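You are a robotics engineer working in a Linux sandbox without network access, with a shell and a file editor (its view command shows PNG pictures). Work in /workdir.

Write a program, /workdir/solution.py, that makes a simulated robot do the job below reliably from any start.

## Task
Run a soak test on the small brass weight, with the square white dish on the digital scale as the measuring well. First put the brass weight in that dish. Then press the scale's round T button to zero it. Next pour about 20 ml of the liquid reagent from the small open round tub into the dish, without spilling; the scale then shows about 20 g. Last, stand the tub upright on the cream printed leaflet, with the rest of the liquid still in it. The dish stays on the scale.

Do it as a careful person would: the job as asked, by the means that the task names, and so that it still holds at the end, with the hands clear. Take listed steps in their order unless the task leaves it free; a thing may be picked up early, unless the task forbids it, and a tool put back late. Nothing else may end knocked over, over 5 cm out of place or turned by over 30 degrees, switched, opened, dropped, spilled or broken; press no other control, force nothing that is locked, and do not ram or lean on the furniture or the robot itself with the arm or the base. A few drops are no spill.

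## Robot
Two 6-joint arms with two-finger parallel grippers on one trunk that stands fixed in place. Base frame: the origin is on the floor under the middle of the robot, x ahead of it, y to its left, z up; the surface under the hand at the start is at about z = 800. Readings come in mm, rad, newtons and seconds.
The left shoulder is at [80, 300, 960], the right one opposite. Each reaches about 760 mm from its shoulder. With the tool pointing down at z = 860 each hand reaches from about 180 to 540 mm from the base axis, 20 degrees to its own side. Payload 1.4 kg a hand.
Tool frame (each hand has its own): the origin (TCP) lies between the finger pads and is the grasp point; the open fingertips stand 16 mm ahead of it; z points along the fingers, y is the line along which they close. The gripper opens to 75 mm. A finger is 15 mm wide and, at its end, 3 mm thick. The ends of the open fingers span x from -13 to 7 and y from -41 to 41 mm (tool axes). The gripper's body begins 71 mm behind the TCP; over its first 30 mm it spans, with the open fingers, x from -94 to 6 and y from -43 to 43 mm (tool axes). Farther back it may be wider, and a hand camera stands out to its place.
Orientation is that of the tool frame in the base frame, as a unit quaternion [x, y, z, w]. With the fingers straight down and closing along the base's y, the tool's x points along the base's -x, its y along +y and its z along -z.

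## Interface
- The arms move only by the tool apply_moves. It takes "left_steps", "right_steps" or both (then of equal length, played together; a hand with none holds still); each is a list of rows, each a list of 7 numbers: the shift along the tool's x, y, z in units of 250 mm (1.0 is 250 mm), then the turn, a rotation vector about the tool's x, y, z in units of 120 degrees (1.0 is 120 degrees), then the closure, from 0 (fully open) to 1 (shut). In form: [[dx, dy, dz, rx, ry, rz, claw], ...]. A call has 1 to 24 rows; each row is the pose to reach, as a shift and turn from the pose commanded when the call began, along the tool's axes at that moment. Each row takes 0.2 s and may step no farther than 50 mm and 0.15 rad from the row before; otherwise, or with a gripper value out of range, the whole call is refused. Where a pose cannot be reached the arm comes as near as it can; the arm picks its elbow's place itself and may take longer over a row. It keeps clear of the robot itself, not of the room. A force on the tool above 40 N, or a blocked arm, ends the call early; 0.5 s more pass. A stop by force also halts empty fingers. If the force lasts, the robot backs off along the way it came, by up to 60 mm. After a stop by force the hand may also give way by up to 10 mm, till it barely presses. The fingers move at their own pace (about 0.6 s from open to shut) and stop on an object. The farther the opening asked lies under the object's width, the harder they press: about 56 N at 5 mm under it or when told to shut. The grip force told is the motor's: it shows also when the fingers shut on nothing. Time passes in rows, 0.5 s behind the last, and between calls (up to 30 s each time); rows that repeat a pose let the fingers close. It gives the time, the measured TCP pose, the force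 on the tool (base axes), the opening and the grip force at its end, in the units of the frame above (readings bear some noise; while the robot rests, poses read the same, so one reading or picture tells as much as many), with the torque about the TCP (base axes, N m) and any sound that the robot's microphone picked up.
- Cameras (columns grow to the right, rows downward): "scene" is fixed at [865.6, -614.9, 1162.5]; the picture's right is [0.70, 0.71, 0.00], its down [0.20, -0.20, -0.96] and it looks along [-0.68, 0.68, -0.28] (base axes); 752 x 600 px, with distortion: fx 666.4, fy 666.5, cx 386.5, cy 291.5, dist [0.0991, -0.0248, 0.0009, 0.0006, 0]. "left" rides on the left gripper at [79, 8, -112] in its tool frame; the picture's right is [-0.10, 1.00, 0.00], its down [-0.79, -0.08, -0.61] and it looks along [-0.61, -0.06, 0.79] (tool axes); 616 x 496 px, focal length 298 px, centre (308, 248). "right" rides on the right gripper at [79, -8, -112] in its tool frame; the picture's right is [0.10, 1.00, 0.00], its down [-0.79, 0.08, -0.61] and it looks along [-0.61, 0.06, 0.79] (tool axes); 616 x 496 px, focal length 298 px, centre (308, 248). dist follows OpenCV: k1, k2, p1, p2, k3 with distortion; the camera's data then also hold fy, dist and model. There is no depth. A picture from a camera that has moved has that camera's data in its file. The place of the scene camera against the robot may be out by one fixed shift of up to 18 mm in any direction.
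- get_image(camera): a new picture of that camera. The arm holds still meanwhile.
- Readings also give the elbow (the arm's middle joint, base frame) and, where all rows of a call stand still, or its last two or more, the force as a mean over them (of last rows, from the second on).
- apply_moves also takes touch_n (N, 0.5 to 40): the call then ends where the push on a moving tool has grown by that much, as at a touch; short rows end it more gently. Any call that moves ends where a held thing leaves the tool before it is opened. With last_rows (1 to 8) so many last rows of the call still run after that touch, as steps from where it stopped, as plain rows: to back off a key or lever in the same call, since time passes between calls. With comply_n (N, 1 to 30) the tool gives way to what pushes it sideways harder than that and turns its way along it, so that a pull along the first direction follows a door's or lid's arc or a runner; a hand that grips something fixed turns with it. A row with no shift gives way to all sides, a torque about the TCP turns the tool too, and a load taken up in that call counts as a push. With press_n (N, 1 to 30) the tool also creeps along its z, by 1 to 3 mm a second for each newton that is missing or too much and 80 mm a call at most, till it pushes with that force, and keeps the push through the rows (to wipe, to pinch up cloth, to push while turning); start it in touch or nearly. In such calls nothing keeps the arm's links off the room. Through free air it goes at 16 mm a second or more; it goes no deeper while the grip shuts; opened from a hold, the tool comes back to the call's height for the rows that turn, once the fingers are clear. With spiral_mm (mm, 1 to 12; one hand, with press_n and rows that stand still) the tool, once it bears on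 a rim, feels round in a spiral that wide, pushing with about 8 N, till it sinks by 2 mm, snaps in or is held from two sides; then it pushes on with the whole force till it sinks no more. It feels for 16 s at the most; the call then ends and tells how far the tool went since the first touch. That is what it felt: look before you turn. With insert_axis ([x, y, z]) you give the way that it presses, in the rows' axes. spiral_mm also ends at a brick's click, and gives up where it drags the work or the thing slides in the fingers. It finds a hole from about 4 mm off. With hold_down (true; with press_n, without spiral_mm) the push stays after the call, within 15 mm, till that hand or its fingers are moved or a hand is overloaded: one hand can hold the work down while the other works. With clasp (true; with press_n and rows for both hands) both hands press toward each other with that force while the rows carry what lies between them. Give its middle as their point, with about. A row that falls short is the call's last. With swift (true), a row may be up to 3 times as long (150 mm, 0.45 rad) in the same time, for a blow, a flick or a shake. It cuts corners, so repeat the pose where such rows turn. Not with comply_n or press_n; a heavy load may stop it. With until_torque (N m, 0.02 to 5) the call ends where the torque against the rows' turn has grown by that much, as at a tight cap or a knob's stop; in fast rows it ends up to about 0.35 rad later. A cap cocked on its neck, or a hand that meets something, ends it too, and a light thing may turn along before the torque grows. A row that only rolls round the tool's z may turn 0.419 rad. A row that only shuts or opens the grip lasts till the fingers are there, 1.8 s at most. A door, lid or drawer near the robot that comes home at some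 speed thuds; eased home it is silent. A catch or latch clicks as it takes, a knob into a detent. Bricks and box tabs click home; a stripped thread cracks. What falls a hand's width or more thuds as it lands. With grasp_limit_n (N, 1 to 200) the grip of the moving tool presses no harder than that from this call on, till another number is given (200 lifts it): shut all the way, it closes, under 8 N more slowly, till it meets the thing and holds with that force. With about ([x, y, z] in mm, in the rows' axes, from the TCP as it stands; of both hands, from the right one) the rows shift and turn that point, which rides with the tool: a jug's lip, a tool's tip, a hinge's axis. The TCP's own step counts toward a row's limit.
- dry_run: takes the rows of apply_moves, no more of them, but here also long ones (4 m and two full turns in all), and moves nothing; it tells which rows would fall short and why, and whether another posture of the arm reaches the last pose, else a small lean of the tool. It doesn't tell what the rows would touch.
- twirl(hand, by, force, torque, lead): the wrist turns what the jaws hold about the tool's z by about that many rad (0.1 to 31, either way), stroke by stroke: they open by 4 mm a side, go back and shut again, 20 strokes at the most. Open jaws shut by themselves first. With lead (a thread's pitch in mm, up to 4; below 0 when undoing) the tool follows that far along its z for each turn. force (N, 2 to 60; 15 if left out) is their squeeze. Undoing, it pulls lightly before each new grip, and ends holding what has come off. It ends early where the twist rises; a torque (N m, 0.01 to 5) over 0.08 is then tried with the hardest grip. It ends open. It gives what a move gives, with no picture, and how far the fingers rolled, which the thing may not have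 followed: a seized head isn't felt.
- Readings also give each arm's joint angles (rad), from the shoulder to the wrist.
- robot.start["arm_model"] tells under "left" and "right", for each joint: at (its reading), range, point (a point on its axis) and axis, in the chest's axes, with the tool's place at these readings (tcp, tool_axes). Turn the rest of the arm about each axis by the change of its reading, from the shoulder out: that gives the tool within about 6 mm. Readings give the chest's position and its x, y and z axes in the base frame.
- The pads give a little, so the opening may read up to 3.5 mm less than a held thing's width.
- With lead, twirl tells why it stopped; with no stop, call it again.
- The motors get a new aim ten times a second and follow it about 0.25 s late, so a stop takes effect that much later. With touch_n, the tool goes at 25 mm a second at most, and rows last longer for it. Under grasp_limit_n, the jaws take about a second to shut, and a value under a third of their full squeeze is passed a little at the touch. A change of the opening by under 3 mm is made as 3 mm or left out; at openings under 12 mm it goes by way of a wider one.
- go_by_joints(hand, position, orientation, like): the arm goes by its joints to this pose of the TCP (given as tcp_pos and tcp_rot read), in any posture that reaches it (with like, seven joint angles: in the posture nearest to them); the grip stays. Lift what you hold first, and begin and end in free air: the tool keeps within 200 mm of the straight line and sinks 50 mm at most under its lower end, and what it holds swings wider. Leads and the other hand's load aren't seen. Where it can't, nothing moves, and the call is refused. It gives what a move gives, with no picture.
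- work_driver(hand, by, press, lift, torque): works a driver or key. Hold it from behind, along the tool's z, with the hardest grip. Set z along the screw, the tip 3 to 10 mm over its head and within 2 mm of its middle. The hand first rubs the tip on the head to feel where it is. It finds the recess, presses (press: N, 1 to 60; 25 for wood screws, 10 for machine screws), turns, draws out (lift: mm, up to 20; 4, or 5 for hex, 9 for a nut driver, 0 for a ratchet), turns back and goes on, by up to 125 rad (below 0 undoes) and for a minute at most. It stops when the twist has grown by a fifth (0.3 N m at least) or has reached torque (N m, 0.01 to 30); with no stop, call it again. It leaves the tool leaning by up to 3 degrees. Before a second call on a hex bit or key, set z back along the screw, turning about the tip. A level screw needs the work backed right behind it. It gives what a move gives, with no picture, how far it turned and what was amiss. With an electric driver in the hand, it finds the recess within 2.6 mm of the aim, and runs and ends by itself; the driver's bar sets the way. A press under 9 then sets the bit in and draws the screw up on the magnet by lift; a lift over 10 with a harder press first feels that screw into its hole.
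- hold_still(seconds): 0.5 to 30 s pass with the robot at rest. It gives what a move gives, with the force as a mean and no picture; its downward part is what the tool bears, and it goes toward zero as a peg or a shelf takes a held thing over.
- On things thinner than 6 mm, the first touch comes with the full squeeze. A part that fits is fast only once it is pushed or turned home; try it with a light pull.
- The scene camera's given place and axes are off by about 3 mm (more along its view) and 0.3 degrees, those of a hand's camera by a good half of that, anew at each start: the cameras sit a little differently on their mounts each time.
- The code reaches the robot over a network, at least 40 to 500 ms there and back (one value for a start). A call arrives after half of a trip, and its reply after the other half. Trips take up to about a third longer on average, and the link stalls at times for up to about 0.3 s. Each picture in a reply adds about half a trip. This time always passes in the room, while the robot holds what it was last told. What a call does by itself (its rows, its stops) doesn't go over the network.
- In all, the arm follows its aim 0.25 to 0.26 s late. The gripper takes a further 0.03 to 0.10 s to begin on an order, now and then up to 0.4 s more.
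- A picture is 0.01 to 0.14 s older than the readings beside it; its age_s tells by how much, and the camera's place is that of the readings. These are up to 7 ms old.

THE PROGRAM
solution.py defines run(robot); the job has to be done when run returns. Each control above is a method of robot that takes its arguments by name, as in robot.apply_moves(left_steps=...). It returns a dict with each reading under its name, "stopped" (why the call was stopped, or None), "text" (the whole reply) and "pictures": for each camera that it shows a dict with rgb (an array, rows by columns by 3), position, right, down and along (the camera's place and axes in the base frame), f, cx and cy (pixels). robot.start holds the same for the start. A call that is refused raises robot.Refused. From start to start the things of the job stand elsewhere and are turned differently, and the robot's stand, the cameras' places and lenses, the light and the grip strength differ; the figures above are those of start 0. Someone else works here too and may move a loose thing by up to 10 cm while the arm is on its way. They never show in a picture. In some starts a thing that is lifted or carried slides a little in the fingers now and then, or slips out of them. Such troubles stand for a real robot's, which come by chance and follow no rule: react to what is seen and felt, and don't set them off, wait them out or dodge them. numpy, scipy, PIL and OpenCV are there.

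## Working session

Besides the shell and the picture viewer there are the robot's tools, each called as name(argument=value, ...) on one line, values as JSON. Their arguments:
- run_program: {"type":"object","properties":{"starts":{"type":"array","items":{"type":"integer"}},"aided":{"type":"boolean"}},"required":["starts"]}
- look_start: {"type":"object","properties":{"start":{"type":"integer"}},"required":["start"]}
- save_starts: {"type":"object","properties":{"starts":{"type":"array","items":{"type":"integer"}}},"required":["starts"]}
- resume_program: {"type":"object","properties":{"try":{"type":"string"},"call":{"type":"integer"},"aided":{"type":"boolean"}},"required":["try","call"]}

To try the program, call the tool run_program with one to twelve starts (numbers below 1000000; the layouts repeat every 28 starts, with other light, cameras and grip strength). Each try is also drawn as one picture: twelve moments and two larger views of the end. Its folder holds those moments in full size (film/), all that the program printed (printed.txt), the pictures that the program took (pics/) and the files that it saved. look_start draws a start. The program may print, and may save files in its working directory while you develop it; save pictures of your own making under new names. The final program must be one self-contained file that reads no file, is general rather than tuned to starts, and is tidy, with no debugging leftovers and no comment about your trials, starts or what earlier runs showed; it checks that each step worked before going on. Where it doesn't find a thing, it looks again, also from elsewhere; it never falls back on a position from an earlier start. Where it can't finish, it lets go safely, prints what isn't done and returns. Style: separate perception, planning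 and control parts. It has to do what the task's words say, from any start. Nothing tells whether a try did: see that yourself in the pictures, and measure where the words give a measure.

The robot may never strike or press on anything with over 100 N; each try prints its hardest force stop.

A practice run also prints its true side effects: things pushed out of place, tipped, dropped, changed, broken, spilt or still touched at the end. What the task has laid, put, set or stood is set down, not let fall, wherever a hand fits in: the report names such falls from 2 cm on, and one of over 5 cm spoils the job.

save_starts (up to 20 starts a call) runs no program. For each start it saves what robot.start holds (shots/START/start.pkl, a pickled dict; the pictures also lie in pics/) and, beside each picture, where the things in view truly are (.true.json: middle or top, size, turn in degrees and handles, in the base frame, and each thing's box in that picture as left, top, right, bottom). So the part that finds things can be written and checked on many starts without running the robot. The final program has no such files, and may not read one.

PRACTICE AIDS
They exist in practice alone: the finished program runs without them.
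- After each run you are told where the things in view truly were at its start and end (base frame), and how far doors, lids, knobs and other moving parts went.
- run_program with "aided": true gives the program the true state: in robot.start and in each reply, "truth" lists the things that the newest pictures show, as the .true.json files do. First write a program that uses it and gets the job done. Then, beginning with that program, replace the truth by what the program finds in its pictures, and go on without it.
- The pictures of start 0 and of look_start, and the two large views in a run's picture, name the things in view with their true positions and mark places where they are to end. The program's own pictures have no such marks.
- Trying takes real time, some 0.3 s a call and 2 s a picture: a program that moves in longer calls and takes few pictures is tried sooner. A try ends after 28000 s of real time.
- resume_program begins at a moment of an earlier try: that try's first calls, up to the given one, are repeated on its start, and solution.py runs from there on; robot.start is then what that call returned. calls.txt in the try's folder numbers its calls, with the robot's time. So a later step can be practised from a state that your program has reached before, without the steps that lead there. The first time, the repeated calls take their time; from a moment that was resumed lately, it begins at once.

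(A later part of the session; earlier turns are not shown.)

View /workdir/runs/009_start112/film.png

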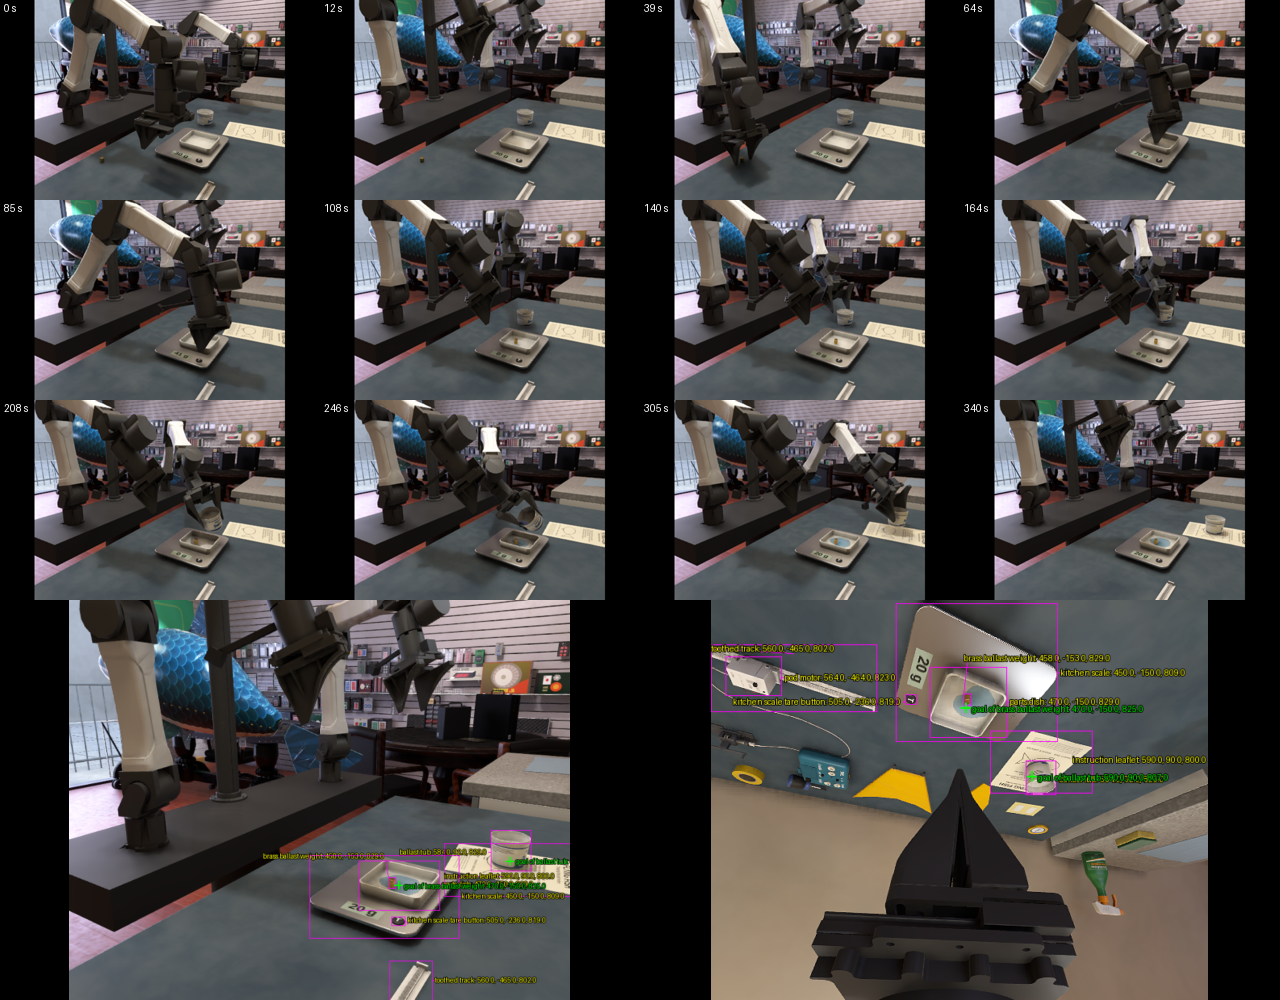

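run_program(starts=[141,124,129,118,115,132])

```text
start 141: the program ran to its end; ended at 313 s after 262 calls; force stops 0; side effects: none; picture: runs/010_start141/film.png
truly, at the start (base frame, mm): brass ballast weight middle [587.0, -299.0, 807.0], turned 60.0 degrees; parts dish middle [570.0, -150.0, 829.0], turned 0.0 degrees; kitchen scale tare button middle [605.0, -236.0, 819.0], slid to -0.0 (shut 0.0, open 2.0); ballast tub middle [512.0, 133.0, 829.0], turned 14.0 degrees; instruction leaflet middle [690.0, 90.0, 800.0], its own corners [[578.0, 154.0, 800.0], [593.0, 4.0, 800.0], [802.0, 26.0, 800.0], [787.0, 176.0, 800.0]], 100% lying open; pod motor middle [664.0, -464.0, 823.0], turned 0.0 degrees; toothed track middle [660.0, -465.0, 802.0], slid to -0.0 (shut -130.0, open 140.0)
truly, at the end (base frame, mm): brass ballast weight middle [555.0, -159.0, 829.0], turned 36.0 degrees; parts dish middle [570.0, -150.0, 829.0], turned 0.0 degrees; kitchen scale tare button middle [605.0, -236.0, 819.0], slid to -0.0 (shut 0.0, open 2.0); ballast tub middle [687.0, 91.0, 829.0], turned 15.0 degrees; instruction leaflet middle [690.0, 90.0, 800.0], its own corners [[578.0, 154.0, 800.0], [594.0, 4.0, 800.0], [802.0, 26.0, 800.0], [787.0, 175.0, 800.0]], 100% lying open; kitchen scale middle [550.0, -150.0, 809.0], turned 0.0 degrees
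truly, parts that move: kitchen scale tare button slides from 0 (shut) to 2 (open) mm: -0 at the start, -0 to 0.6 on the way, -0 at the end; toothed track slides from -130 (shut) to 140 (open) mm: -0 at the start, -0 to -0 on the way, -0 at the end; tail left key slides from 0 (shut) to 2 (open) mm: -0 at the start, -0 to -0 on the way, -0 at the end; tail right key slides from 0 (shut) to 2 (open) mm: -0 at the start, -0 to -0 on the way, -0 at the end; battery lid turns from 0 (shut) to 105 (open) degrees: -0 at the start, -0 to -0 on the way, -0 at the end; climb key slides from 0 (shut) to 2 (open) mm: -0 at the start, -0 to -0 on the way, -0 at the end; dive key slides from 0 (shut) to 2 (open) mm: -0 at the start, -0 to -0 on the way, -0 at the end; pod power switch slides from 0 (shut) to 6 (open) mm: 0 at the start, 0 to 0 on the way, 0 at the end
Done; the scale shows 22 g.

start 124: the program ran to its end; ended at 279 s after 195 calls; force stops 0; side effects: none; picture: runs/010_start124/film.png
truly, at the start (base frame, mm): brass ballast weight middle [446.0, -239.0, 807.0], turned 90.0 degrees; parts dish middle [570.0, -150.0, 829.0], turned 0.0 degrees; kitchen scale tare button middle [605.0, -236.0, 819.0], slid to -0.0 (shut 0.0, open 2.0); ballast tub middle [522.0, 23.0, 829.0], turned -78.0 degrees; instruction leaflet middle [690.0, 90.0, 800.0], its own corners [[578.0, 154.0, 800.0], [593.0, 4.0, 800.0], [802.0, 26.0, 800.0], [787.0, 176.0, 800.0]], 100% lying open; kitchen scale middle [550.0, -150.0, 809.0], turned 0.0 degrees; toothed track middle [660.0, -465.0, 802.0], slid to -0.0 (shut -130.0, open 140.0)
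truly, at the end (base frame, mm): brass ballast weight middle [559.0, -150.0, 829.0], turned 98.0 degrees; parts dish middle [570.0, -150.0, 829.0], turned 0.0 degrees; kitchen scale tare button middle [605.0, -236.0, 819.0], slid to -0.0 (shut 0.0, open 2.0); ballast tub middle [682.0, 93.0, 829.0], turned -65.0 degrees; instruction leaflet middle [690.0, 90.0, 800.0], its own corners [[578.0, 153.0, 800.0], [594.0, 4.0, 800.0], [803.0, 27.0, 800.0], [786.0, 176.0, 800.0]], 100% lying open; kitchen scale middle [550.0, -150.0, 809.0], turned 0.0 degrees
truly, parts that move: kitchen scale tare button slides from 0 (shut) to 2 (open) mm: -0 at the start, -0 to 0.2 on the way, -0 at the end; toothed track slides from -130 (shut) to 140 (open) mm: -0 at the start, -0 to -0 on the way, -0 at the end; tail left key slides from 0 (shut) to 2 (open) mm: -0 at the start, -0 to -0 on the way, -0 at the end; pod power switch slides from 0 (shut) to 6 (open) mm: 0 at the start, 0 to 0 on the way, 0 at the end; battery lid turns from 0 (shut) to 105 (open) degrees: -0 at the start, -0 to -0 on the way, -0 at the end; tail right key slides from 0 (shut) to 2 (open) mm: -0 at the start, -0 to -0 on the way, -0 at the end; channel switch slides from 0 (shut) to 8 (open) mm: 8 at the start, 8 to 8 on the way, 8 at the end; remote power switch slides from 0 (shut) to 8 (open) mm: 0 at the start, 0 to 0 on the way, 0 at the end
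Done; the scale shows 22 g.

start 129: the program ran to its end; ended at 214 s after 150 calls; force stops 0; side effects: none; picture: runs/010_start129/film.png
truly, at the start (base frame, mm): brass ballast weight middle [330.0, -399.0, 807.0], turned -51.0 degrees; parts dish middle [570.0, -200.0, 829.0], turned 0.0 degrees; kitchen scale tare button middle [605.0, -286.0, 819.0], slid to -0.0 (shut 0.0, open 2.0); ballast tub middle [504.0, -25.0, 829.0], turned -91.0 degrees; instruction leaflet middle [690.0, 40.0, 800.0], its own corners [[578.0, 104.0, 800.0], [593.0, -46.0, 800.0], [802.0, -24.0, 800.0], [787.0, 126.0, 800.0]], 100% lying open; kitchen scale middle [550.0, -200.0, 809.0], turned 0.0 degrees; pod power switch middle [657.0, -506.0, 843.0], slid to 0.0 (shut 0.0, open 6.0); pod motor middle [664.0, -514.0, 823.0], turned 0.0 degrees; toothed track middle [660.0, -515.0, 802.0], slid to -0.0 (shut -130.0, open 140.0); tail lead middle [784.0, -496.0, 804.0]; sponge middle [790.0, 510.0, 876.0]
truly, at the end (base frame, mm): brass ballast weight middle [560.0, -202.0, 829.0], turned -34.0 degrees; parts dish middle [570.0, -200.0, 829.0], turned 0.0 degrees; kitchen scale tare button middle [605.0, -286.0, 819.0], slid to -0.0 (shut 0.0, open 2.0); ballast tub middle [503.0, -24.0, 829.0], turned -67.0 degrees; instruction leaflet middle [690.0, 40.0, 800.0], its own corners [[578.0, 104.0, 800.0], [593.0, -46.0, 800.0], [802.0, -24.0, 800.0], [787.0, 126.0, 800.0]], 100% lying open; kitchen scale middle [550.0, -200.0, 809.0], turned 0.0 degrees
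truly, parts that move: kitchen scale tare button slides from 0 (shut) to 2 (open) mm: -0 at the start, -0 to 1 on the way, -0 at the end; pod power switch slides from 0 (shut) to 6 (open) mm: 0 at the start, 0 to 0 on the way, 0 at the end; toothed track slides from -130 (shut) to 140 (open) mm: -0 at the start, -0 to -0 on the way, -0 at the end; tail left key slides from 0 (shut) to 2 (open) mm: -0 at the start, -0 to -0 on the way, -0 at the end; tail right key slides from 0 (shut) to 2 (open) mm: -0 at the start, -0 to -0 on the way, -0 at the end; channel switch slides from 0 (shut) to 8 (open) mm: 8 at the start, 8 to 8 on the way, 8 at the end; remote power switch slides from 0 (shut) to 8 (open) mm: 0 at the start, 0 to 0 on the way, 0 at the end; climb key slides from 0 (shut) to 2 (open) mm: -0 at the start, -0 to -0 on the way, -0 at the end
Trying to put the weight in the dish: the weight is not under the hand.
Trying to pour 20 g into the dish: the display cannot be read.
Trying to pour 20 g into the dish: the display cannot be read.
Trying to pour 20 g into the dish: the display cannot be read.
Trying to pour 20 g into the dish: the display cannot be read.
Trying to pour 20 g into the dish: the display cannot be read.
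Not done: pour 20 g into the dish; stand the tub on the leaflet.

start 118: the program ran to its end; ended at 546 s after 386 calls; force stops 0; side effects: none; picture: runs/010_start118/film.png
truly, at the start (base frame, mm): brass ballast weight middle [525.0, -421.0, 807.0], turned 127.0 degrees; parts dish middle [570.0, -150.0, 829.0], turned 0.0 degrees; kitchen scale tare button middle [605.0, -236.0, 819.0], slid to -0.0 (shut 0.0, open 2.0); ballast tub middle [503.0, 98.0, 829.0], turned -113.0 degrees; instruction leaflet middle [690.0, 90.0, 800.0], its own corners [[578.0, 154.0, 800.0], [593.0, 4.0, 800.0], [802.0, 26.0, 800.0], [787.0, 176.0, 800.0]], 100% lying open; pod power switch middle [657.0, -456.0, 843.0], slid to 0.0 (shut 0.0, open 6.0); pod motor middle [664.0, -464.0, 823.0], turned 0.0 degrees; toothed track middle [660.0, -465.0, 802.0], slid to -0.0 (shut -130.0, open 140.0)
truly, at the end (base frame, mm): brass ballast weight middle [561.0, -152.0, 829.0], turned 162.0 degrees; parts dish middle [570.0, -150.0, 829.0], turned 0.0 degrees; kitchen scale tare button middle [605.0, -236.0, 819.0], slid to -0.0 (shut 0.0, open 2.0); ballast tub middle [681.0, 93.0, 829.0], turned -74.0 degrees; instruction leaflet middle [690.0, 90.0, 800.0], its own corners [[578.0, 153.0, 800.0], [594.0, 4.0, 800.0], [802.0, 27.0, 800.0], [786.0, 176.0, 800.0]], 100% lying open; kitchen scale middle [550.0, -150.0, 809.0], turned 0.0 degrees
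truly, parts that move: kitchen scale tare button slides from 0 (shut) to 2 (open) mm: -0 at the start, -0 to -0 on the way, -0 at the end; pod power switch slides from 0 (shut) to 6 (open) mm: 0 at the start, 0 to 0 on the way, 0 at the end; toothed track slides from -130 (shut) to 140 (open) mm: -0 at the start, -0 to -0 on the way, -0 at the end; tail left key slides from 0 (shut) to 2 (open) mm: -0 at the start, -0 to -0 on the way, -0 at the end; tail right key slides from 0 (shut) to 2 (open) mm: -0 at the start, -0 to -0 on the way, -0 at the end; rocker arm turns from 0 (shut) to 35 (open) degrees: -0 at the start, -0 to -0 on the way, -0 at the end; battery lid turns from 0 (shut) to 105 (open) degrees: -0 at the start, -0 to -0 on the way, -0 at the end; channel switch slides from 0 (shut) to 8 (open) mm: 8 at the start, 8 to 8 on the way, 8 at the end
Trying to put the weight in the dish: the fingers met something above the table.
Trying to put the weight in the dish: the fingers met something above the table.
Trying to pour 20 g into the dish: the left hand was stopped in row 14 (left hand): the held thing left the tool; the commanded pose is now the measured one.
Trying to pour 20 g into the dish: the tub has left the fingers.
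Trying to pour 20 g into the dish: the left hand was stopped in row 5 (left hand): the held thing left the tool; the commanded pose is now the measured one.
Trying to pour 20 g into the dish: the tub has left the fingers.
Done; the scale shows 23 g.

start 115: the program ran to its end; ended at 407 s after 363 calls; force stops 0; side effects: none; picture: runs/010_start115/film.png
truly, at the start (base frame, mm): brass ballast weight middle [500.0, -351.0, 807.0], turned 165.0 degrees; parts dish middle [520.0, -150.0, 829.0], turned 0.0 degrees; kitchen scale tare button middle [555.0, -236.0, 819.0], slid to -0.0 (shut 0.0, open 2.0); ballast tub middle [357.0, 37.0, 829.0], turned -23.0 degrees; instruction leaflet middle [640.0, 90.0, 800.0], its own corners [[528.0, 154.0, 800.0], [543.0, 4.0, 800.0], [752.0, 26.0, 800.0], [737.0, 176.0, 800.0]], 100% lying open; charger plug middle [560.0, -731.0, 805.0], turned 0.0 degrees; pod motor middle [614.0, -464.0, 823.0], turned 0.0 degrees; toothed track middle [610.0, -465.0, 802.0], slid to -0.0 (shut -130.0, open 140.0); sponge middle [740.0, 560.0, 876.0]; sticky tab middle [827.0, 222.0, 801.0], turned 8.0 degrees
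truly, at the end (base frame, mm): brass ballast weight middle [509.0, -154.0, 829.0], turned -171.0 degrees; parts dish middle [520.0, -150.0, 829.0], turned 0.0 degrees; kitchen scale tare button middle [555.0, -236.0, 819.0], slid to -0.0 (shut 0.0, open 2.0); ballast tub middle [635.0, 94.0, 829.0], turned 0.0 degrees; instruction leaflet middle [640.0, 90.0, 800.0], its own corners [[528.0, 153.0, 800.0], [544.0, 4.0, 800.0], [752.0, 26.0, 800.0], [737.0, 175.0, 800.0]], 100% lying open; kitchen scale middle [500.0, -150.0, 809.0], turned 0.0 degrees
truly, parts that move: kitchen scale tare button slides from 0 (shut) to 2 (open) mm: -0 at the start, -0 to 2 on the way, -0 at the end; toothed track slides from -130 (shut) to 140 (open) mm: -0 at the start, -0 to -0 on the way, -0 at the end; tail left key slides from 0 (shut) to 2 (open) mm: -0 at the start, -0 to -0 on the way, -0 at the end; tail right key slides from 0 (shut) to 2 (open) mm: -0 at the start, -0 to -0 on the way, -0 at the end; battery lid turns from 0 (shut) to 105 (open) degrees: -0 at the start, -0 to -0 on the way, -0 at the end; rocker arm turns from 0 (shut) to 35 (open) degrees: -0 at the start, -0 to -0 on the way, -0 at the end; climb key slides from 0 (shut) to 2 (open) mm: -0 at the start, -0 to -0 on the way, -0 at the end; channel switch slides from 0 (shut) to 8 (open) mm: 8 at the start, 8 to 8 on the way, 8 at the end
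Trying to pour 20 g into the dish: the display cannot be read.
Trying to pour 20 g into the dish: the display cannot be read.
Done; the scale shows 21 g.

start 132: the program ran to its end; ended at 248 s after 177 calls; force stops 0; side effects: none; picture: runs/010_start132/film.png
truly, at the start (base frame, mm): brass ballast weight middle [464.0, -419.0, 807.0], turned 175.0 degrees; parts dish middle [470.0, -200.0, 829.0], turned 0.0 degrees; kitchen scale tare button middle [505.0, -286.0, 819.0], slid to -0.0 (shut 0.0, open 2.0); ballast tub middle [278.0, -117.0, 829.0], turned 136.0 degrees; instruction leaflet middle [590.0, 40.0, 800.0], its own corners [[478.0, 104.0, 800.0], [493.0, -46.0, 800.0], [702.0, -24.0, 800.0], [687.0, 126.0, 800.0]], 100% lying open; charger plug middle [510.0, -781.0, 805.0], turned 0.0 degrees; pod motor middle [564.0, -514.0, 823.0], turned 0.0 degrees; toothed track middle [560.0, -515.0, 802.0], slid to -0.0 (shut -130.0, open 140.0); sponge middle [690.0, 510.0, 876.0]; sticky tab middle [777.0, 172.0, 801.0], turned 8.0 degrees; release card middle [780.0, 150.0, 800.0], turned 8.0 degrees; sticky tab middle [783.0, 128.0, 801.0], turned 8.0 degrees
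truly, at the end (base frame, mm): brass ballast weight middle [463.0, -199.0, 829.0], turned -155.0 degrees; parts dish middle [470.0, -200.0, 829.0], turned 0.0 degrees; kitchen scale tare button middle [505.0, -286.0, 819.0], slid to -0.0 (shut 0.0, open 2.0); ballast tub middle [279.0, -122.0, 829.0], turned 136.0 degrees; instruction leaflet middle [590.0, 40.0, 800.0], its own corners [[478.0, 104.0, 800.0], [493.0, -46.0, 800.0], [702.0, -24.0, 800.0], [687.0, 126.0, 800.0]], 100% lying open; kitchen scale middle [450.0, -200.0, 809.0], turned 0.0 degrees
truly, parts that move: kitchen scale tare button slides from 0 (shut) to 2 (open) mm: -0 at the start, -0 to 1 on the way, -0 at the end; toothed track slides from -130 (shut) to 140 (open) mm: -0 at the start, -0 to -0 on the way, -0 at the end; tail left key slides from 0 (shut) to 2 (open) mm: -0 at the start, -0 to -0 on the way, -0 at the end; tail right key slides from 0 (shut) to 2 (open) mm: -0 at the start, -0 to -0 on the way, -0 at the end; battery lid turns from 0 (shut) to 105 (open) degrees: -0 at the start, -0 to -0 on the way, -0 at the end; rocker arm turns from 0 (shut) to 35 (open) degrees: -0 at the start, -0 to -0 on the way, -0 at the end; climb key slides from 0 (shut) to 2 (open) mm: -0 at the start, -0 to -0 on the way, -0 at the end; dive key slides from 0 (shut) to 2 (open) mm: -0 at the start, -0 to -0 on the way, -0 at the end
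Trying to pour 20 g into the dish: the display cannot be read.
Trying to pour 20 g into the dish: the display cannot be read.
Trying to pour 20 g into the dish: the display cannot be read.
Trying to pour 20 g into the dish: the display cannot be read.
Trying to pour 20 g into the dish: the display cannot be read.
Not done: pour 20 g into the dish; stand the tub on the leaflet.
```

```bash
cd /workdir; for s in 141 124 118 115; do echo == $s; grep -E 'TILT|read |SETBACK' runs/010_start$s/debug.txt | awk '/TILT/{printf "\n%s:", $2; next} /read/{printf " %s%s(%s)", substr($2,1,1),$3,$4; next} {printf "\n%s", substr($0,1,70)}' | awk 'length>22 || /SETB/' | tail -22; echo; done
```

```text
== 141
 r41(1.51) r41(2.61) r0(1.81) r0(2.19)
46.0: r7(2.93) r7(3.25)
49.0: r10(1.46) r13(1.61) r13(1.45)
52.0: r16(1.27) r17(1.75) r17(1.72)
54.2: r22(1.63) r22(2.05)

== 124
 r41(1.24) r41(1.55) r41(2.02) r0(1.84) r0(2.09)
49.0: r2(2.19) r4(2.48) r4(2.61)
52.0: r8(1.56) r9(1.93) r11(2.24) r11(2.28)
55.0: r17(2.08) r18(1.49) r19(1.66) r19(1.66)
57.8: r21(1.90) r22(2.08)

== 118
SETBACK the fingers met something above the table
SETBACK the fingers met something above the table r41(1.24) r41(2.27) r0(1.59) r0(2.03) r0(1.85)
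SETBACK the left hand was stopped in row 14 (left hand): the held thin r0(1.86)
SETBACK the tub has left the fingers r0(1.54) r0(1.82)
SETBACK the left hand was stopped in row 5 (left hand): the held thing r0(1.85)
SETBACK the tub has left the fingers r0(1.79)
46.0: r4(1.91) r5(1.57) r5(1.61)
49.0: r9(1.25) s10(1.64) r10(1.33)
52.0: r18(1.28) r19(1.24) s19(1.39) r19(1.27)
55.0: r22(1.44) r23(1.47)

== 115
 r0(1.73) r0(1.56) r0(1.22) r0(1.56) r0(1.46) r0(1.54) r0(1.47) tdisplay(cannot) r0(1.59) r0(1.12) r0(1.46) r0(1.47) r0(1.54) r0(1.43) tdisplay(cannot) r0(1.68)
49.0: r4(1.91) r6(1.25) sNone(0.00) r6(1.28) r7(1.77) r8(1.30) r8(1.26)
52.0: r12(1.58) r14(1.49) r15(1.41) r16(1.27) r16(1.28)
55.0: r18(1.31) r18(1.30)
56.2: r20(1.51) r21(1.65)
```

```bash
cd /workdir; for s in 129 132; do echo == $s; awk '/ hold /{f=1} f' runs/010_start$s/debug.txt | cut -c1-130 | head -24; done; echo; grep -B14 -m1 'not under' runs/010_start129/debug.txt | cut -c1-130
```

```text
== 129
   hold [-27.4  -2.   35.8] [ 0.4  2.3 -0.3]
  view right 26
   hold [-27.8  -0.6  35.8] [ 0.5  2.2 -0.3]
163.1 move right [480.7 -45.6 860.8] left [23.3 22.8 17.8] [ 4.3 -5.   1.8] w 58.1 q3 2.12 F [3.1, -6.5, -5.8]
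  view right 27
   hold [-27.3  -0.4  35.9] [ 0.4  3.4 -0.3]
   pour (array([ 561.2, -211.3]), np.float64(10.641376044099006), 62.0)
SETBACK the display cannot be read
167.5 move left [ 336.   210.4 1090. ] left [ 2.3 16.2  2.1] [3.2 0.4 0.6] w 74.9 q3 1.44 F [0.4, -0.9, -2.9]
   pour (array([ 561.2, -211.3]), np.float64(10.641376044099006), 62.0)
SETBACK the display cannot be read
169.2 move left [ 336.   210.4 1090. ] left [-2.7 -0.1 -3.3] [-0.   0.5  0.6] w 74.9 q3 1.39 F [1.1, 0.5, 0.8]
   pour (array([ 561.2, -211.3]), np.float64(10.641376044099006), 62.0)
SETBACK the display cannot be read
170.9 move left [ 336.   210.4 1090. ] left [ 0.4 -0.1 -0.3] [-0.2  0.1 -0.2] w 74.9 q3 1.41 F [4.1, -0.2, 4.0]
   pour (array([ 561.2, -211.3]), np.float64(10.641376044099006), 62.0)
SETBACK the display cannot be read
172.5 move left [ 336.   210.4 1090. ] left [-0.5  0.1  0.9] [ 0.1  0.1 -0.2] w 74.9 q3 1.41 F [-1.2, 0.7, 0.4]
   pour (array([ 561.2, -211.3]), np.float64(10.641376044099006), 62.0)
SETBACK the display cannot be read
174.2 move left [ 336.   210.4 1090. ] left [-1.2 -0.4  1.2] [-0.1 -0.3  0.3] w 74.9 q3 1.40 F [-4.9, 1.2, -4.6]
178.6 move right [488.3 -52.7 870.9] left [  5.6   4.9 -20.3] [-0.7  1.3  0.6] w 58.1 q3 1.97 F [-3.1, -1.5, -1.3]
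  view right 28
   saw right leaflet 1.00/0.84 [688.5  34.1] err [  0.4  -9.3 -10.6] [-2.5  2.9 -2.6]
== 132
   hold [-2.3 -0.  31.6] [ 0.2 -0.1 -0.1]
  view left 24
   hold [-2.   1.1 31.6] [ 1.  -0.1 -0.1]
176.2 move left [ 274.8 -117.6  856.6] left [ 2.5 -7.2 11.4] [-2.  -0.9  0.2] w 64.4 q3 2.20 F [-0.4, 0.2, -4.4]
  view left 25
   hold [-1.9  1.1 31.9] [ 0.9  0.2 -0.1]
   pour (array([ 457.8, -181.4]), np.float64(-50.94818705878037), -70.0)
SETBACK the display cannot be read
187.5 move right [ 335.9 -210.5 1090. ] left [ 3.8 -0.6 -4.3] [-0.6  0.5 -0.1] w 0.0 q3 1.45 F [-1.4, -2.4, -2.6]
   pour (array([ 457.8, -181.4]), np.float64(-50.94818705878037), -70.0)
SETBACK the display cannot be read
189.6 move right [ 335.9 -210.5 1090. ] left [-2.  -0.9  1.8] [ 0.4 -0.2  0.1] w 0.0 q3 1.45 F [-3.3, -2.7, -3.7]
   pour (array([ 457.8, -181.4]), np.float64(-50.94818705878037), -70.0)
SETBACK the display cannot be read
191.5 move right [ 335.9 -210.5 1090. ] left [1.4 0.7 1.1] [ 0.  -0.2 -0. ] w 0.0 q3 1.46 F [3.0, 1.7, 2.9]
   pour (array([ 457.8, -181.4]), np.float64(-50.94818705878037), -70.0)
SETBACK the display cannot be read
193.5 move right [ 335.9 -210.5 1090. ] left [0.3 0.4 0.6] [ 0.  -0.1 -0. ] w 0.0 q3 1.45 F [-2.8, -1.1, -3.5]
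   pour (array([ 457.8, -181.4]), np.float64(-50.94818705878037), -70.0)
SETBACK the display cannot be read
195.5 move right [ 335.9 -210.5 1090. ] left [0.3 0.2 0.6] [ 0.  -0.1 -0. ] w 0.0 q3 1.45 F [-2.4, -1.0, -3.3]
197.2 move left [ 276.  -117.1  866.9] left [ 0.5 -1.8  3. ] [-0.2 -0.3 -0.2] w 64.4 q3 2.18 F [-0.7, -0.1, -4.6]
  view left 26
  view left 27

   saw right leaflet 1.00/0.84 [689.1  35.9] err [-3.6 -2.4 -1.5] [-2.6  2.3 -2.2]
   saw right tub 0.84/1.00 [503.9 -28.5] err [-3.5 -3.1 -2.1] [-2.6  2.1 -2.1]
20.3 move right [ 316.4 -388.6  929.4] left [1.7 0.1 0.9] [-0.4 -0.1  1. ] w 74.9 q3 2.21 F [3.8, -0.2, 1.6]
  view right 6
   saw right scale 0.97/0.39 [ 547.9 -202.7] err [-6.4  1.6  1.2] [-0.8  3.1 -2. ]
   saw right dish 0.99/0.96 [ 568.3 -202.4] err [-6.1  1.7  1.3] [-0.8  3.2 -1.9]
   saw right weight 1.00/1.00 [ 330.  -403.3] err [-6.5  1.8  1.1] [-0.7  3.2 -2. ]
   weight hand right 14.999999999999998
23.9 move right [ 325.7 -401.7  861.6] left [ 2.8 -1.3  3.4] [-0.  -0.9  0. ] w 40.2 q3 2.24 F [3.3, 1.1, 1.2]
25.4 move right [ 325.7 -401.7  861.6] left [-5.8  1.5 -3.1] [0.3 1.  0.1] w 40.2 q3 2.22 F [4.2, -0.4, -1.2]
27.1 move right [ 325.7 -401.7  861.6] left [ 4.5 -1.9  1.1] [-0.2 -0.5 -0.2] w 40.2 q3 2.25 F [1.2, 0.2, -0.4]
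28.4 move right [ 325.7 -401.7  861.6] left [-1.8  0.4 -0.1] [-0.2  0.1  0.2] w 40.2 q3 2.23 F [-4.0, 1.7, -0.2]
29.5 move right [ 325.7 -401.7  861.6] left [0.2 1.5 0.1] [ 0.2 -0.   0.1] w 40.2 q3 2.24 F [5.9, -1.7, -0.5]
  view right 7
SETBACK the weight is not under the hand
```

```bash
cd /workdir; awk '/weight hand/{n++} n>=2' runs/010_start129/debug.txt | awk '/read right/{f=1} f' | sed -n 1,62p | grep -v 'saw .* \(scale\|dish\|leaflet\)' | cut -c1-140; python3 dev/lg.py 010_start129 7 24 25 27
```

```text
   read right 0 2.13
118.6 move left [451.1 -98.7 994.6] left [-0.7 -0.5 -9.2] [ 0.9  0.5 -1.2] w 74.9 q3 0.93 F [-3.3, 5.0, -1.7]
  view left 21
   saw left weight 1.00/1.00 [ 559.  -206.8] err [-8.  -6.9  2.2] [-3.4  1.3  1.9]
126.8 move left [469.1 -15.5 925. ] left [2.5 2.3 7.3] [-0.4 -1.   0.9] w 74.9 q3 1.22 F [4.2, -4.4, 0.4]
  view left 22
   saw left tub 0.88/1.00 [503.6 -30.3] err [-7.6 -8.8  0.8] [-3.4  0.4  2.1]
   pour None
   pour None
   pour None
   pour (array([ 561.8, -211.8]), np.float64(10.571609822052169), 62.0)
135.3 move right [441.3 -68.2 878.4] left [-5.6 30.7  3.6] [ 2.6 -1.4  6.6] w 74.1 q3 2.31 F [0.2, -9.0, 1.2]
  view right 23
   saw right tub 0.86/0.94 [503.2 -29.9] err [  2.  -13.3  -8.6] [-2.1  2.2 -3.4]
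137.7 move right [440.9 -67.9 878.4] left [ 0.7 21.1 12.8] [ 3.5 -1.7  4.1] w 73.7 q3 2.31 F [-2.3, -12.8, 0.8]
139.2 move right [440.9 -67.9 878.4] left [-0.7 21.1 11.1] [ 4.1 -1.6  3.7] w 73.7 q3 2.30 F [-1.6, -10.9, -3.3]
140.4 move right [440.9 -67.9 878.4] left [-0.5 20.8 10.7] [ 3.8 -1.7  3.8] w 73.7 q3 2.30 F [2.5, -7.9, -4.0]
141.7 move right [440.9 -67.9 878.4] left [ 0.4 20.9 10.8] [ 3.6 -1.7  3.9] w 74.1 q3 2.30 F [5.6, -5.8, -3.3]
143.8 move right [465.4 -53.  858.4] left [ 3.6 14.7 -3.5] [ 1.6 -0.9  1.9] w 73.7 q3 2.21 F [-8.3, -14.0, 1.6]
  view right 24
   saw right tub 0.92/0.95 [503.1 -29.7] err [  2.  -13.9  -9.3] [-2.2  2.3 -3.4]
145.9 move right [465.3 -52.8 858.4] left [ 1.2 12.6  8.6] [ 1.8 -1.6  1.6] w 74.1 q3 2.20 F [-7.1, -13.4, 1.9]
147.3 move right [465.3 -52.8 858.4] left [ 1.2 12.3  7.7] [ 1.8 -1.6  1.6] w 73.7 q3 2.20 F [-4.9, -12.6, -2.3]
148.4 move right [465.3 -52.8 858.4] left [ 1.2 12.3  7.7] [ 1.6 -1.8  1.7] w 73.7 q3 2.20 F [-6.2, -14.2, -1.3]
149.5 move right [465.3 -52.8 858.4] left [ 1.2 12.2  7.4] [ 1.8 -1.7  1.8] w 73.7 q3 2.20 F [-3.4, -12.4, -2.3]
151.4 move right [500.2 -31.5 829.7] left [17.9 20.4 -6.6] [ 2.  -1.7  1.1] w 74.1 q3 2.11 F [-10.7, -14.8, 1.3]
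  view right 25
   saw right tub 0.99/0.88 [503.  -29.7] err [  1.7 -14.6  -9.8] [-2.3  2.3 -3.3]
153.4 move right [500.2 -31.4 829.7] left [17.4 20.5 -5.6] [ 1.7 -1.8  0.8] w 74.1 q3 2.10 F [-9.8, -14.4, 2.5]
154.5 move right [500.2 -31.4 829.7] left [17.3 19.5 -5.6] [ 1.6 -1.9  0.9] w 74.1 q3 2.10 F [-9.6, -15.4, 2.8]
155.6 move right [500.2 -31.4 829.7] left [17.2 19.5 -5.5] [ 1.6 -1.9  0.9] w 74.1 q3 2.10 F [-9.7, -15.2, 2.7]
156.7 move right [500.2 -31.4 829.7] left [17.5 19.3 -5.5] [ 1.6 -2.2  0.8] w 74.1 q3 2.10 F [-10.2, -14.5, 1.0]
   grip 58.1 9.6
   hold [-27.4  -2.   35.8] [ 0.4  2.3 -0.3]
  view right 26
   hold [-27.8  -0.6  35.8] [ 0.5  2.2 -0.3]
163.1 move right [480.7 -45.6 860.8] left [23.3 22.8 17.8] [ 4.3 -5.   1.8] w 58.1 q3 2.12 F [3.1, -6.5, -5.8]
  view right 27
   hold [-27.3  -0.4  35.9] [ 0.4  3.4 -0.3]
   pour (array([ 561.2, -211.3]), np.float64(10.641376044099006), 62.0)
SETBACK the display cannot be read
167.5 move left [ 336.   210.4 1090. ] left [ 2.3 16.2  2.1] [3.2 0.4 0.6] w 74.9 q3 1.44 F [0.4, -0.9, -2.9]
   pour (array([ 561.2, -211.3]), np.float64(10.641376044099006), 62.0)
SETBACK the display cannot be read
169.2 move left [ 336.   210.4 1090. ] left [-2.7 -0.1 -3.3] [-0.   0.5  0.6] w 74.9 q3 1.39 F [1.1, 0.5, 0.8]
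   pour (array([ 561.2, -211.3]), np.float64(10.641376044099006), 62.0)
SETBACK the display cannot be read
170.9 move left [ 336.   210.4 1090. ] left [ 0.4 -0.1 -0.3] [-0.2  0.1 -0.2] w 74.9 q3 1.41 F [4.1, -0.2, 4.0]
   pour (array([ 561.2, -211.3]), np.float64(10.641376044099006), 62.0)
SETBACK the display cannot be read
172.5 move left [ 336.   210.4 1090. ] left [-0.5  0.1  0.9] [ 0.1  0.1 -0.2] w 74.9 q3 1.41 F [-1.2, 0.7, 0.4]
   pour (array([ 561.2, -211.3]), np.float64(10.641376044099006), 62.0)
SETBACK the display cannot be read
```

View /workdir/pics/m.png

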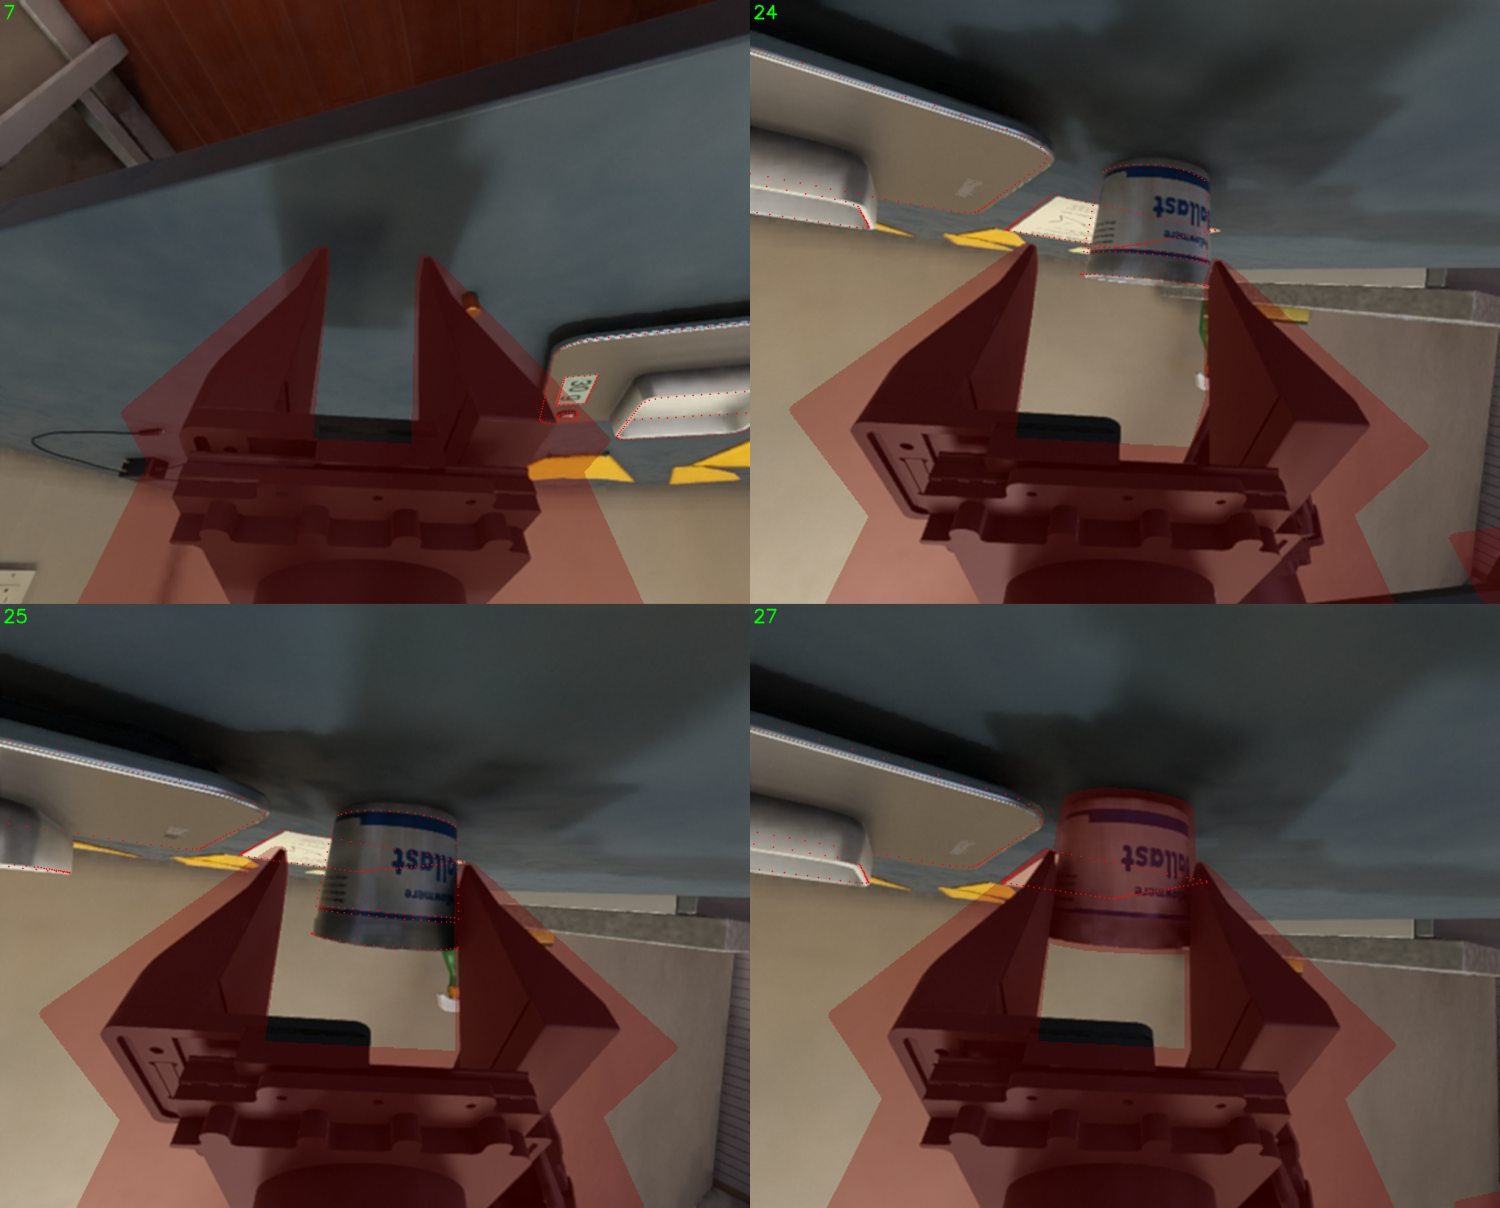

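View /workdir/runs/010_start129/film.png

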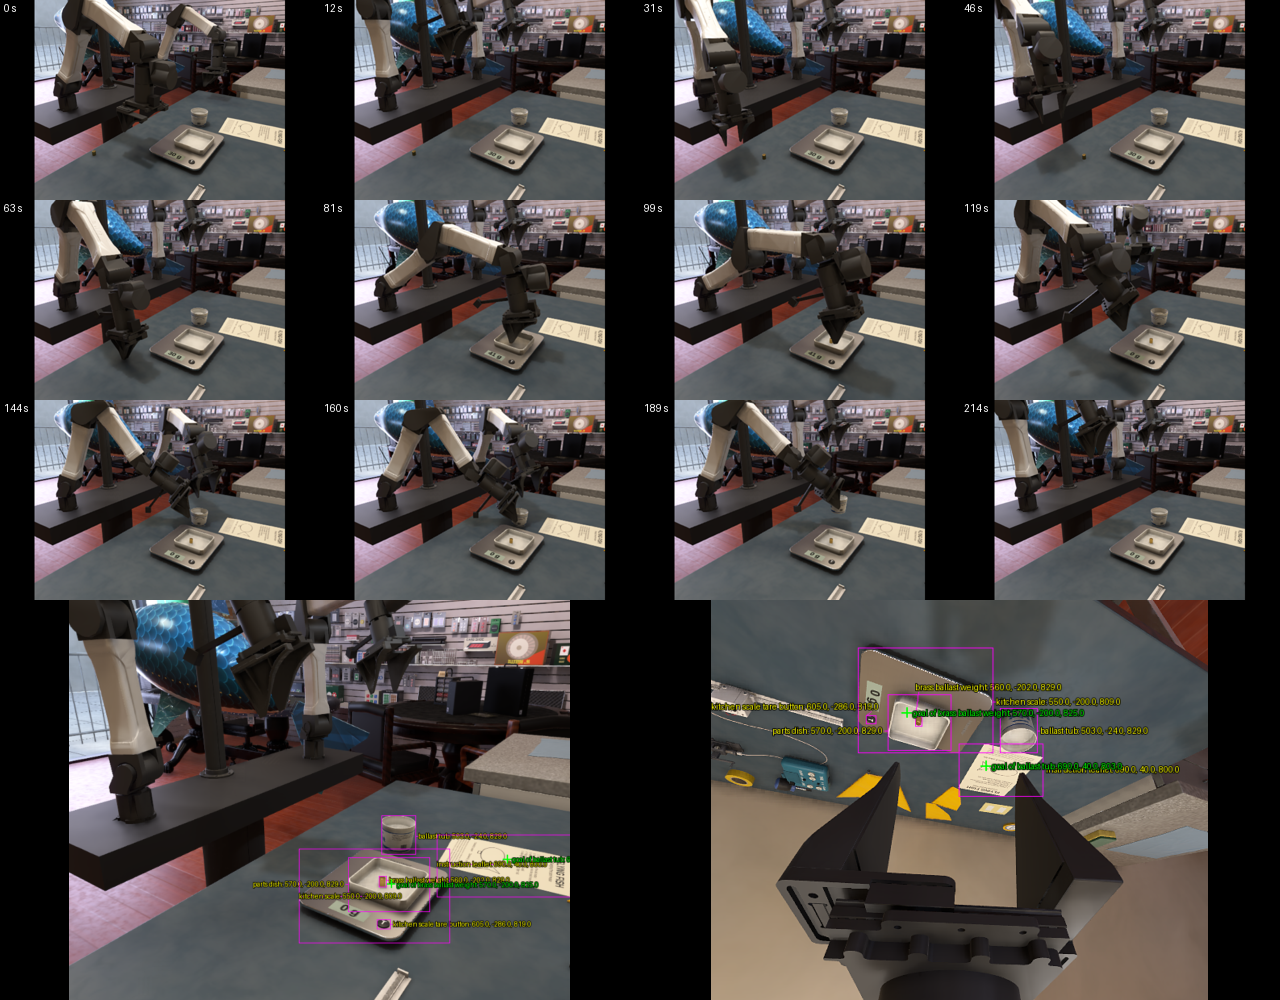

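```bash
cd /workdir; grep -v -e 'saw ' -e ' view ' runs/010_start118/debug.txt | awk '/grip 6/{f=1} f' | head -44 | cut -c1-150; echo; grep -B7 'met something' runs/010_start118/debug.txt | cut -c1-160; fc-list 2>/dev/null | head; find / -name '*.ttf' -o -name '*.otf' 2>/dev/null | grep -v ^/proc | head
```

```text
   grip 64.5 16.8
   hold [-4.2  1.1 28.6] [ 0.3  0.1 -0.2]
   hold [-3.8  0.1 28.5] [ 0.4  0.6 -0.2]
247.5 move left [499.7  97.4 853.6] left [ 4.4 -3.  10.2] [-0.6 -1.7 -0. ] w 64.5 q3 2.13 F [-0.1, -0.3, -4.0]
   hold [-4.3  0.5 28.8] [ 0.5  1.4 -0.2]
   pour (array([ 557. , -134.3]), np.float64(-41.650889849556606), -78.0)
256.3 move right [ 492.  -299.   953.7] left [-2.4  1.2 -1.3] [ 0.5 -0.1 -0.1] w 0.0 q3 1.53 F [-4.1, 1.7, -2.0]
   read right 0 1.85
258.4 move left [496.  100.  859.1] left [ 1.9 -1.2  7.5] [-0.4 -0.9  0.1] w 64.5 q3 2.12 F [-0.4, -0.1, -4.5]
   stop stopped in row 14 (left hand): the held thing left the tool; the commanded pose is now the [547.7 -29.2 891.6] [-3.4, 2.4, -1.0]
SETBACK the left hand was stopped in row 14 (left hand): the held thing left the tool; the commanded pose is now the measured one
265.8 move right [ 335.6 -210.3 1090. ] left [-1.5  1.6  1.9] [-0.5  0.1  0.1] w 0.0 q3 1.47 F [1.3, -0.7, -1.9]
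   pour (array([ 557.1, -134.3]), np.float64(-41.65255706141904), -78.0)
268.8 move right [ 492.1 -299.   953.7] left [ 5.2 -4.3  6.1] [ 0.7 -1.5  0.1] w 0.0 q3 1.57 F [-6.8, 1.1, -1.8]
   read right 0 1.86
272.6 move left [ 570.8 -102.   884.8] left [ 0.4  1.2 -1.6] [0.  0.3 0.1] w 0.0 q3 1.03 F [-7.0, 5.6, 0.5]
SETBACK the tub has left the fingers
275.3 move right [ 335.6 -210.3 1090. ] left [-3.9  1.8 -4.3] [-0.7  0.9  0.1] w 0.0 q3 1.44 F [0.5, -0.9, -1.6]
279.6 move left [534.3 -70.7 942.1] left [-2.1  2.   9.6] [-0.4 -0.3 -0.1] w 12.1 q3 1.29 F [4.7, -4.4, 0.5]
283.3 move left [ 335.6  210.5 1090. ] left [5.6 1.1 2.5] [-0.1 -0.5 -0.6] w 12.1 q3 1.46 F [-0.4, -1.1, -2.5]
287.6 move left [477.4 -82.  965.3] left [-6.8 -3.  -4.2] [ 0.1  0.5 -0.5] w 12.1 q3 1.02 F [-3.7, 4.2, -1.3]
291.8 move left [496.4  21.6 925. ] left [ 3.  -1.3  4.8] [ 0.1 -0.5  0.3] w 12.1 q3 1.27 F [5.6, -4.0, -0.2]
   pour (array([ 557.2, -134.6]), np.float64(-41.65953968741703), -78.0)
299.0 move left [477.5  60.6 878.4] left [-3.6 -3.2  0.7] [-0.3 -0.7 -0.5] w 74.8 q3 2.06 F [2.8, -2.8, -0.5]
300.7 move left [477.6  60.7 878.4] left [ 1.4 -0.2  1.1] [ 0.   0.1 -0.1] w 74.8 q3 2.10 F [4.7, -1.5, -1.0]
301.9 move left [477.6  60.7 878.4] left [-0.9 -0.1 -1. ] [0.1 0.1 0.1] w 74.8 q3 2.09 F [-4.0, 0.3, -0.9]
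304.2 move left [498.3  40.9 858.4] left [ 0.6  2.4 -2.9] [0.  0.6 0.3] w 74.8 q3 1.99 F [-3.3, 2.8, 0.4]
311.9 move left [498.2  40.8 858.4] left [-2.2  0.9 -2.7] [0.1 0.1 0. ] w 74.8 q3 1.97 F [-2.8, 1.0, 0.9]
313.4 move left [498.2  40.8 858.4] left [ 3.8 -0.2  4.9] [-0.  -0.5  0.2] w 74.8 q3 2.00 F [-3.7, 2.2, 2.1]
314.9 move left [498.2  40.8 858.4] left [-2.4 -0.9 -1.1] [-0.2 -0.2 -0.5] w 74.8 q3 1.97 F [-1.3, 0.4, -1.9]
316.2 move left [498.2  40.8 858.4] left [-1.3  0.5 -5. ] [0.2 1.  0.6] w 74.8 q3 1.99 F [4.4, -3.1, -1.1]
319.1 move left [527.9  12.5 829.7] left [-1.3  1.7 -6.4] [ 0.4  0.9 -0.1] w 74.8 q3 1.81 F [-2.9, 3.1, 1.9]
321.1 move left [527.9  12.4 829.7] left [0.5 1.2 0. ] [-0.1 -0.2  0.3] w 74.8 q3 1.80 F [-4.2, 2.8, 0.4]
   grip 64.0 15.7
   hold [-2.1 -2.2 29.5] [-0.3  0.4  0.2]
   hold [-0.9 -0.9 29.2] [-0.4  0.9  0.2]
327.1 move left [527.4  10.  854.5] left [ 6.8 -4.3 16. ] [-1.4 -2.5 -0.1] w 64.0 q3 1.77 F [0.1, 0.4, -3.4]
   hold [-1.5 -0.7 29.3] [-0.4  2.5  0.2]
   pour (array([ 568.6, -144.4]), np.float64(-41.64384660461214), -86.0)
330.9 move right [ 492.5 -299.1  953.7] left [ 6.1 -3.5  7. ] [ 0.4 -1.7  0.1] w 0.0 q3 1.57 F [-5.1, 1.9, -1.3]
   read right 0 1.54
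333.7 move right [ 475.4 -276.1  953.7] left [-4.  -0.8 -4. ] [-0.5  0.4 -0.4] w 0.0 q3 1.78 F [4.6, -1.9, 1.4]
   read right 0 1.82
336.2 move left [520.7  14.  869.4] left [ 0.3 -0.4  0.6] [ 0. -0.  0.] w 64.0 q3 1.74 F [0.1, 0.1, -4.1]

  view right 9
   saw right weight 1.00/1.00 [ 571.1 -451.1] err [-5.2  2.2 -2.5] [ 0.1  1.3 -1.5]
45.5 move right [ 565.9 -449.6  826.2] left [ 0.6 -0.3 -0.9] [ 0.1 -0.1  0.2] w 40.0 q3 1.01 F [-5.2, 0.6, -1.6]
   stop stopped in row 3 (right hand): the force on the tool changed by as much as was asked; the  [ 566.  -449.2  827.6] [0.5, -0.4, -0.7]
   stop stopped in row 3 (right hand): the force on the tool changed by as much as was asked; the  [ 564.5 -448.6  826. ] [-4.3, 0.4, -1.2]
   stop stopped in row 3 (right hand): the force on the tool changed by as much as was asked; the  [ 565.8 -448.6  826.8] [7.6, -1.6, 0.6]
   lower (np.float64(10.6407976189073), 5) left 10.3 [7.6, -1.6, 0.6]
SETBACK the fingers met something above the table
--
79.6 move right [ 566.3 -450.6  826.2] left [ 0.2 -1.   1.6] [-0.5 -0.  -0.2] w 40.0 q3 0.99 F [-1.0, 0.8, 1.8]
80.9 move right [ 566.3 -450.6  826.2] left [ 0.6 -0.4  2.1] [-0.2 -0.2 -0.2] w 40.0 q3 1.00 F [1.0, -0.1, -0.8]
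82.0 move right [ 566.3 -450.6  826.2] left [ 0.2 -1.5  1.7] [-0.  -0.1 -0.2] w 40.0 q3 1.00 F [-6.7, 1.3, -2.2]
83.3 move right [ 566.3 -450.6  826.2] left [-3.1  4.7 -8.8] [0.3 0.6 0.5] w 40.0 q3 0.96 F [5.6, -1.9, -0.7]
   stop stopped in row 2 (right hand): the force on the tool changed by as much as was asked; the  [ 568.9 -456.2  834.6] [1.7, 0.0, -0.2]
   stop stopped in row 2 (right hand): the force on the tool changed by as much as was asked; the  [ 569.8 -456.6  833.3] [3.4, 0.3, 0.8]
   lower (np.float64(18.59195736034701), 5) left 16.9 [3.4, 0.3, 0.8]
SETBACK the fingers met something above the table
```

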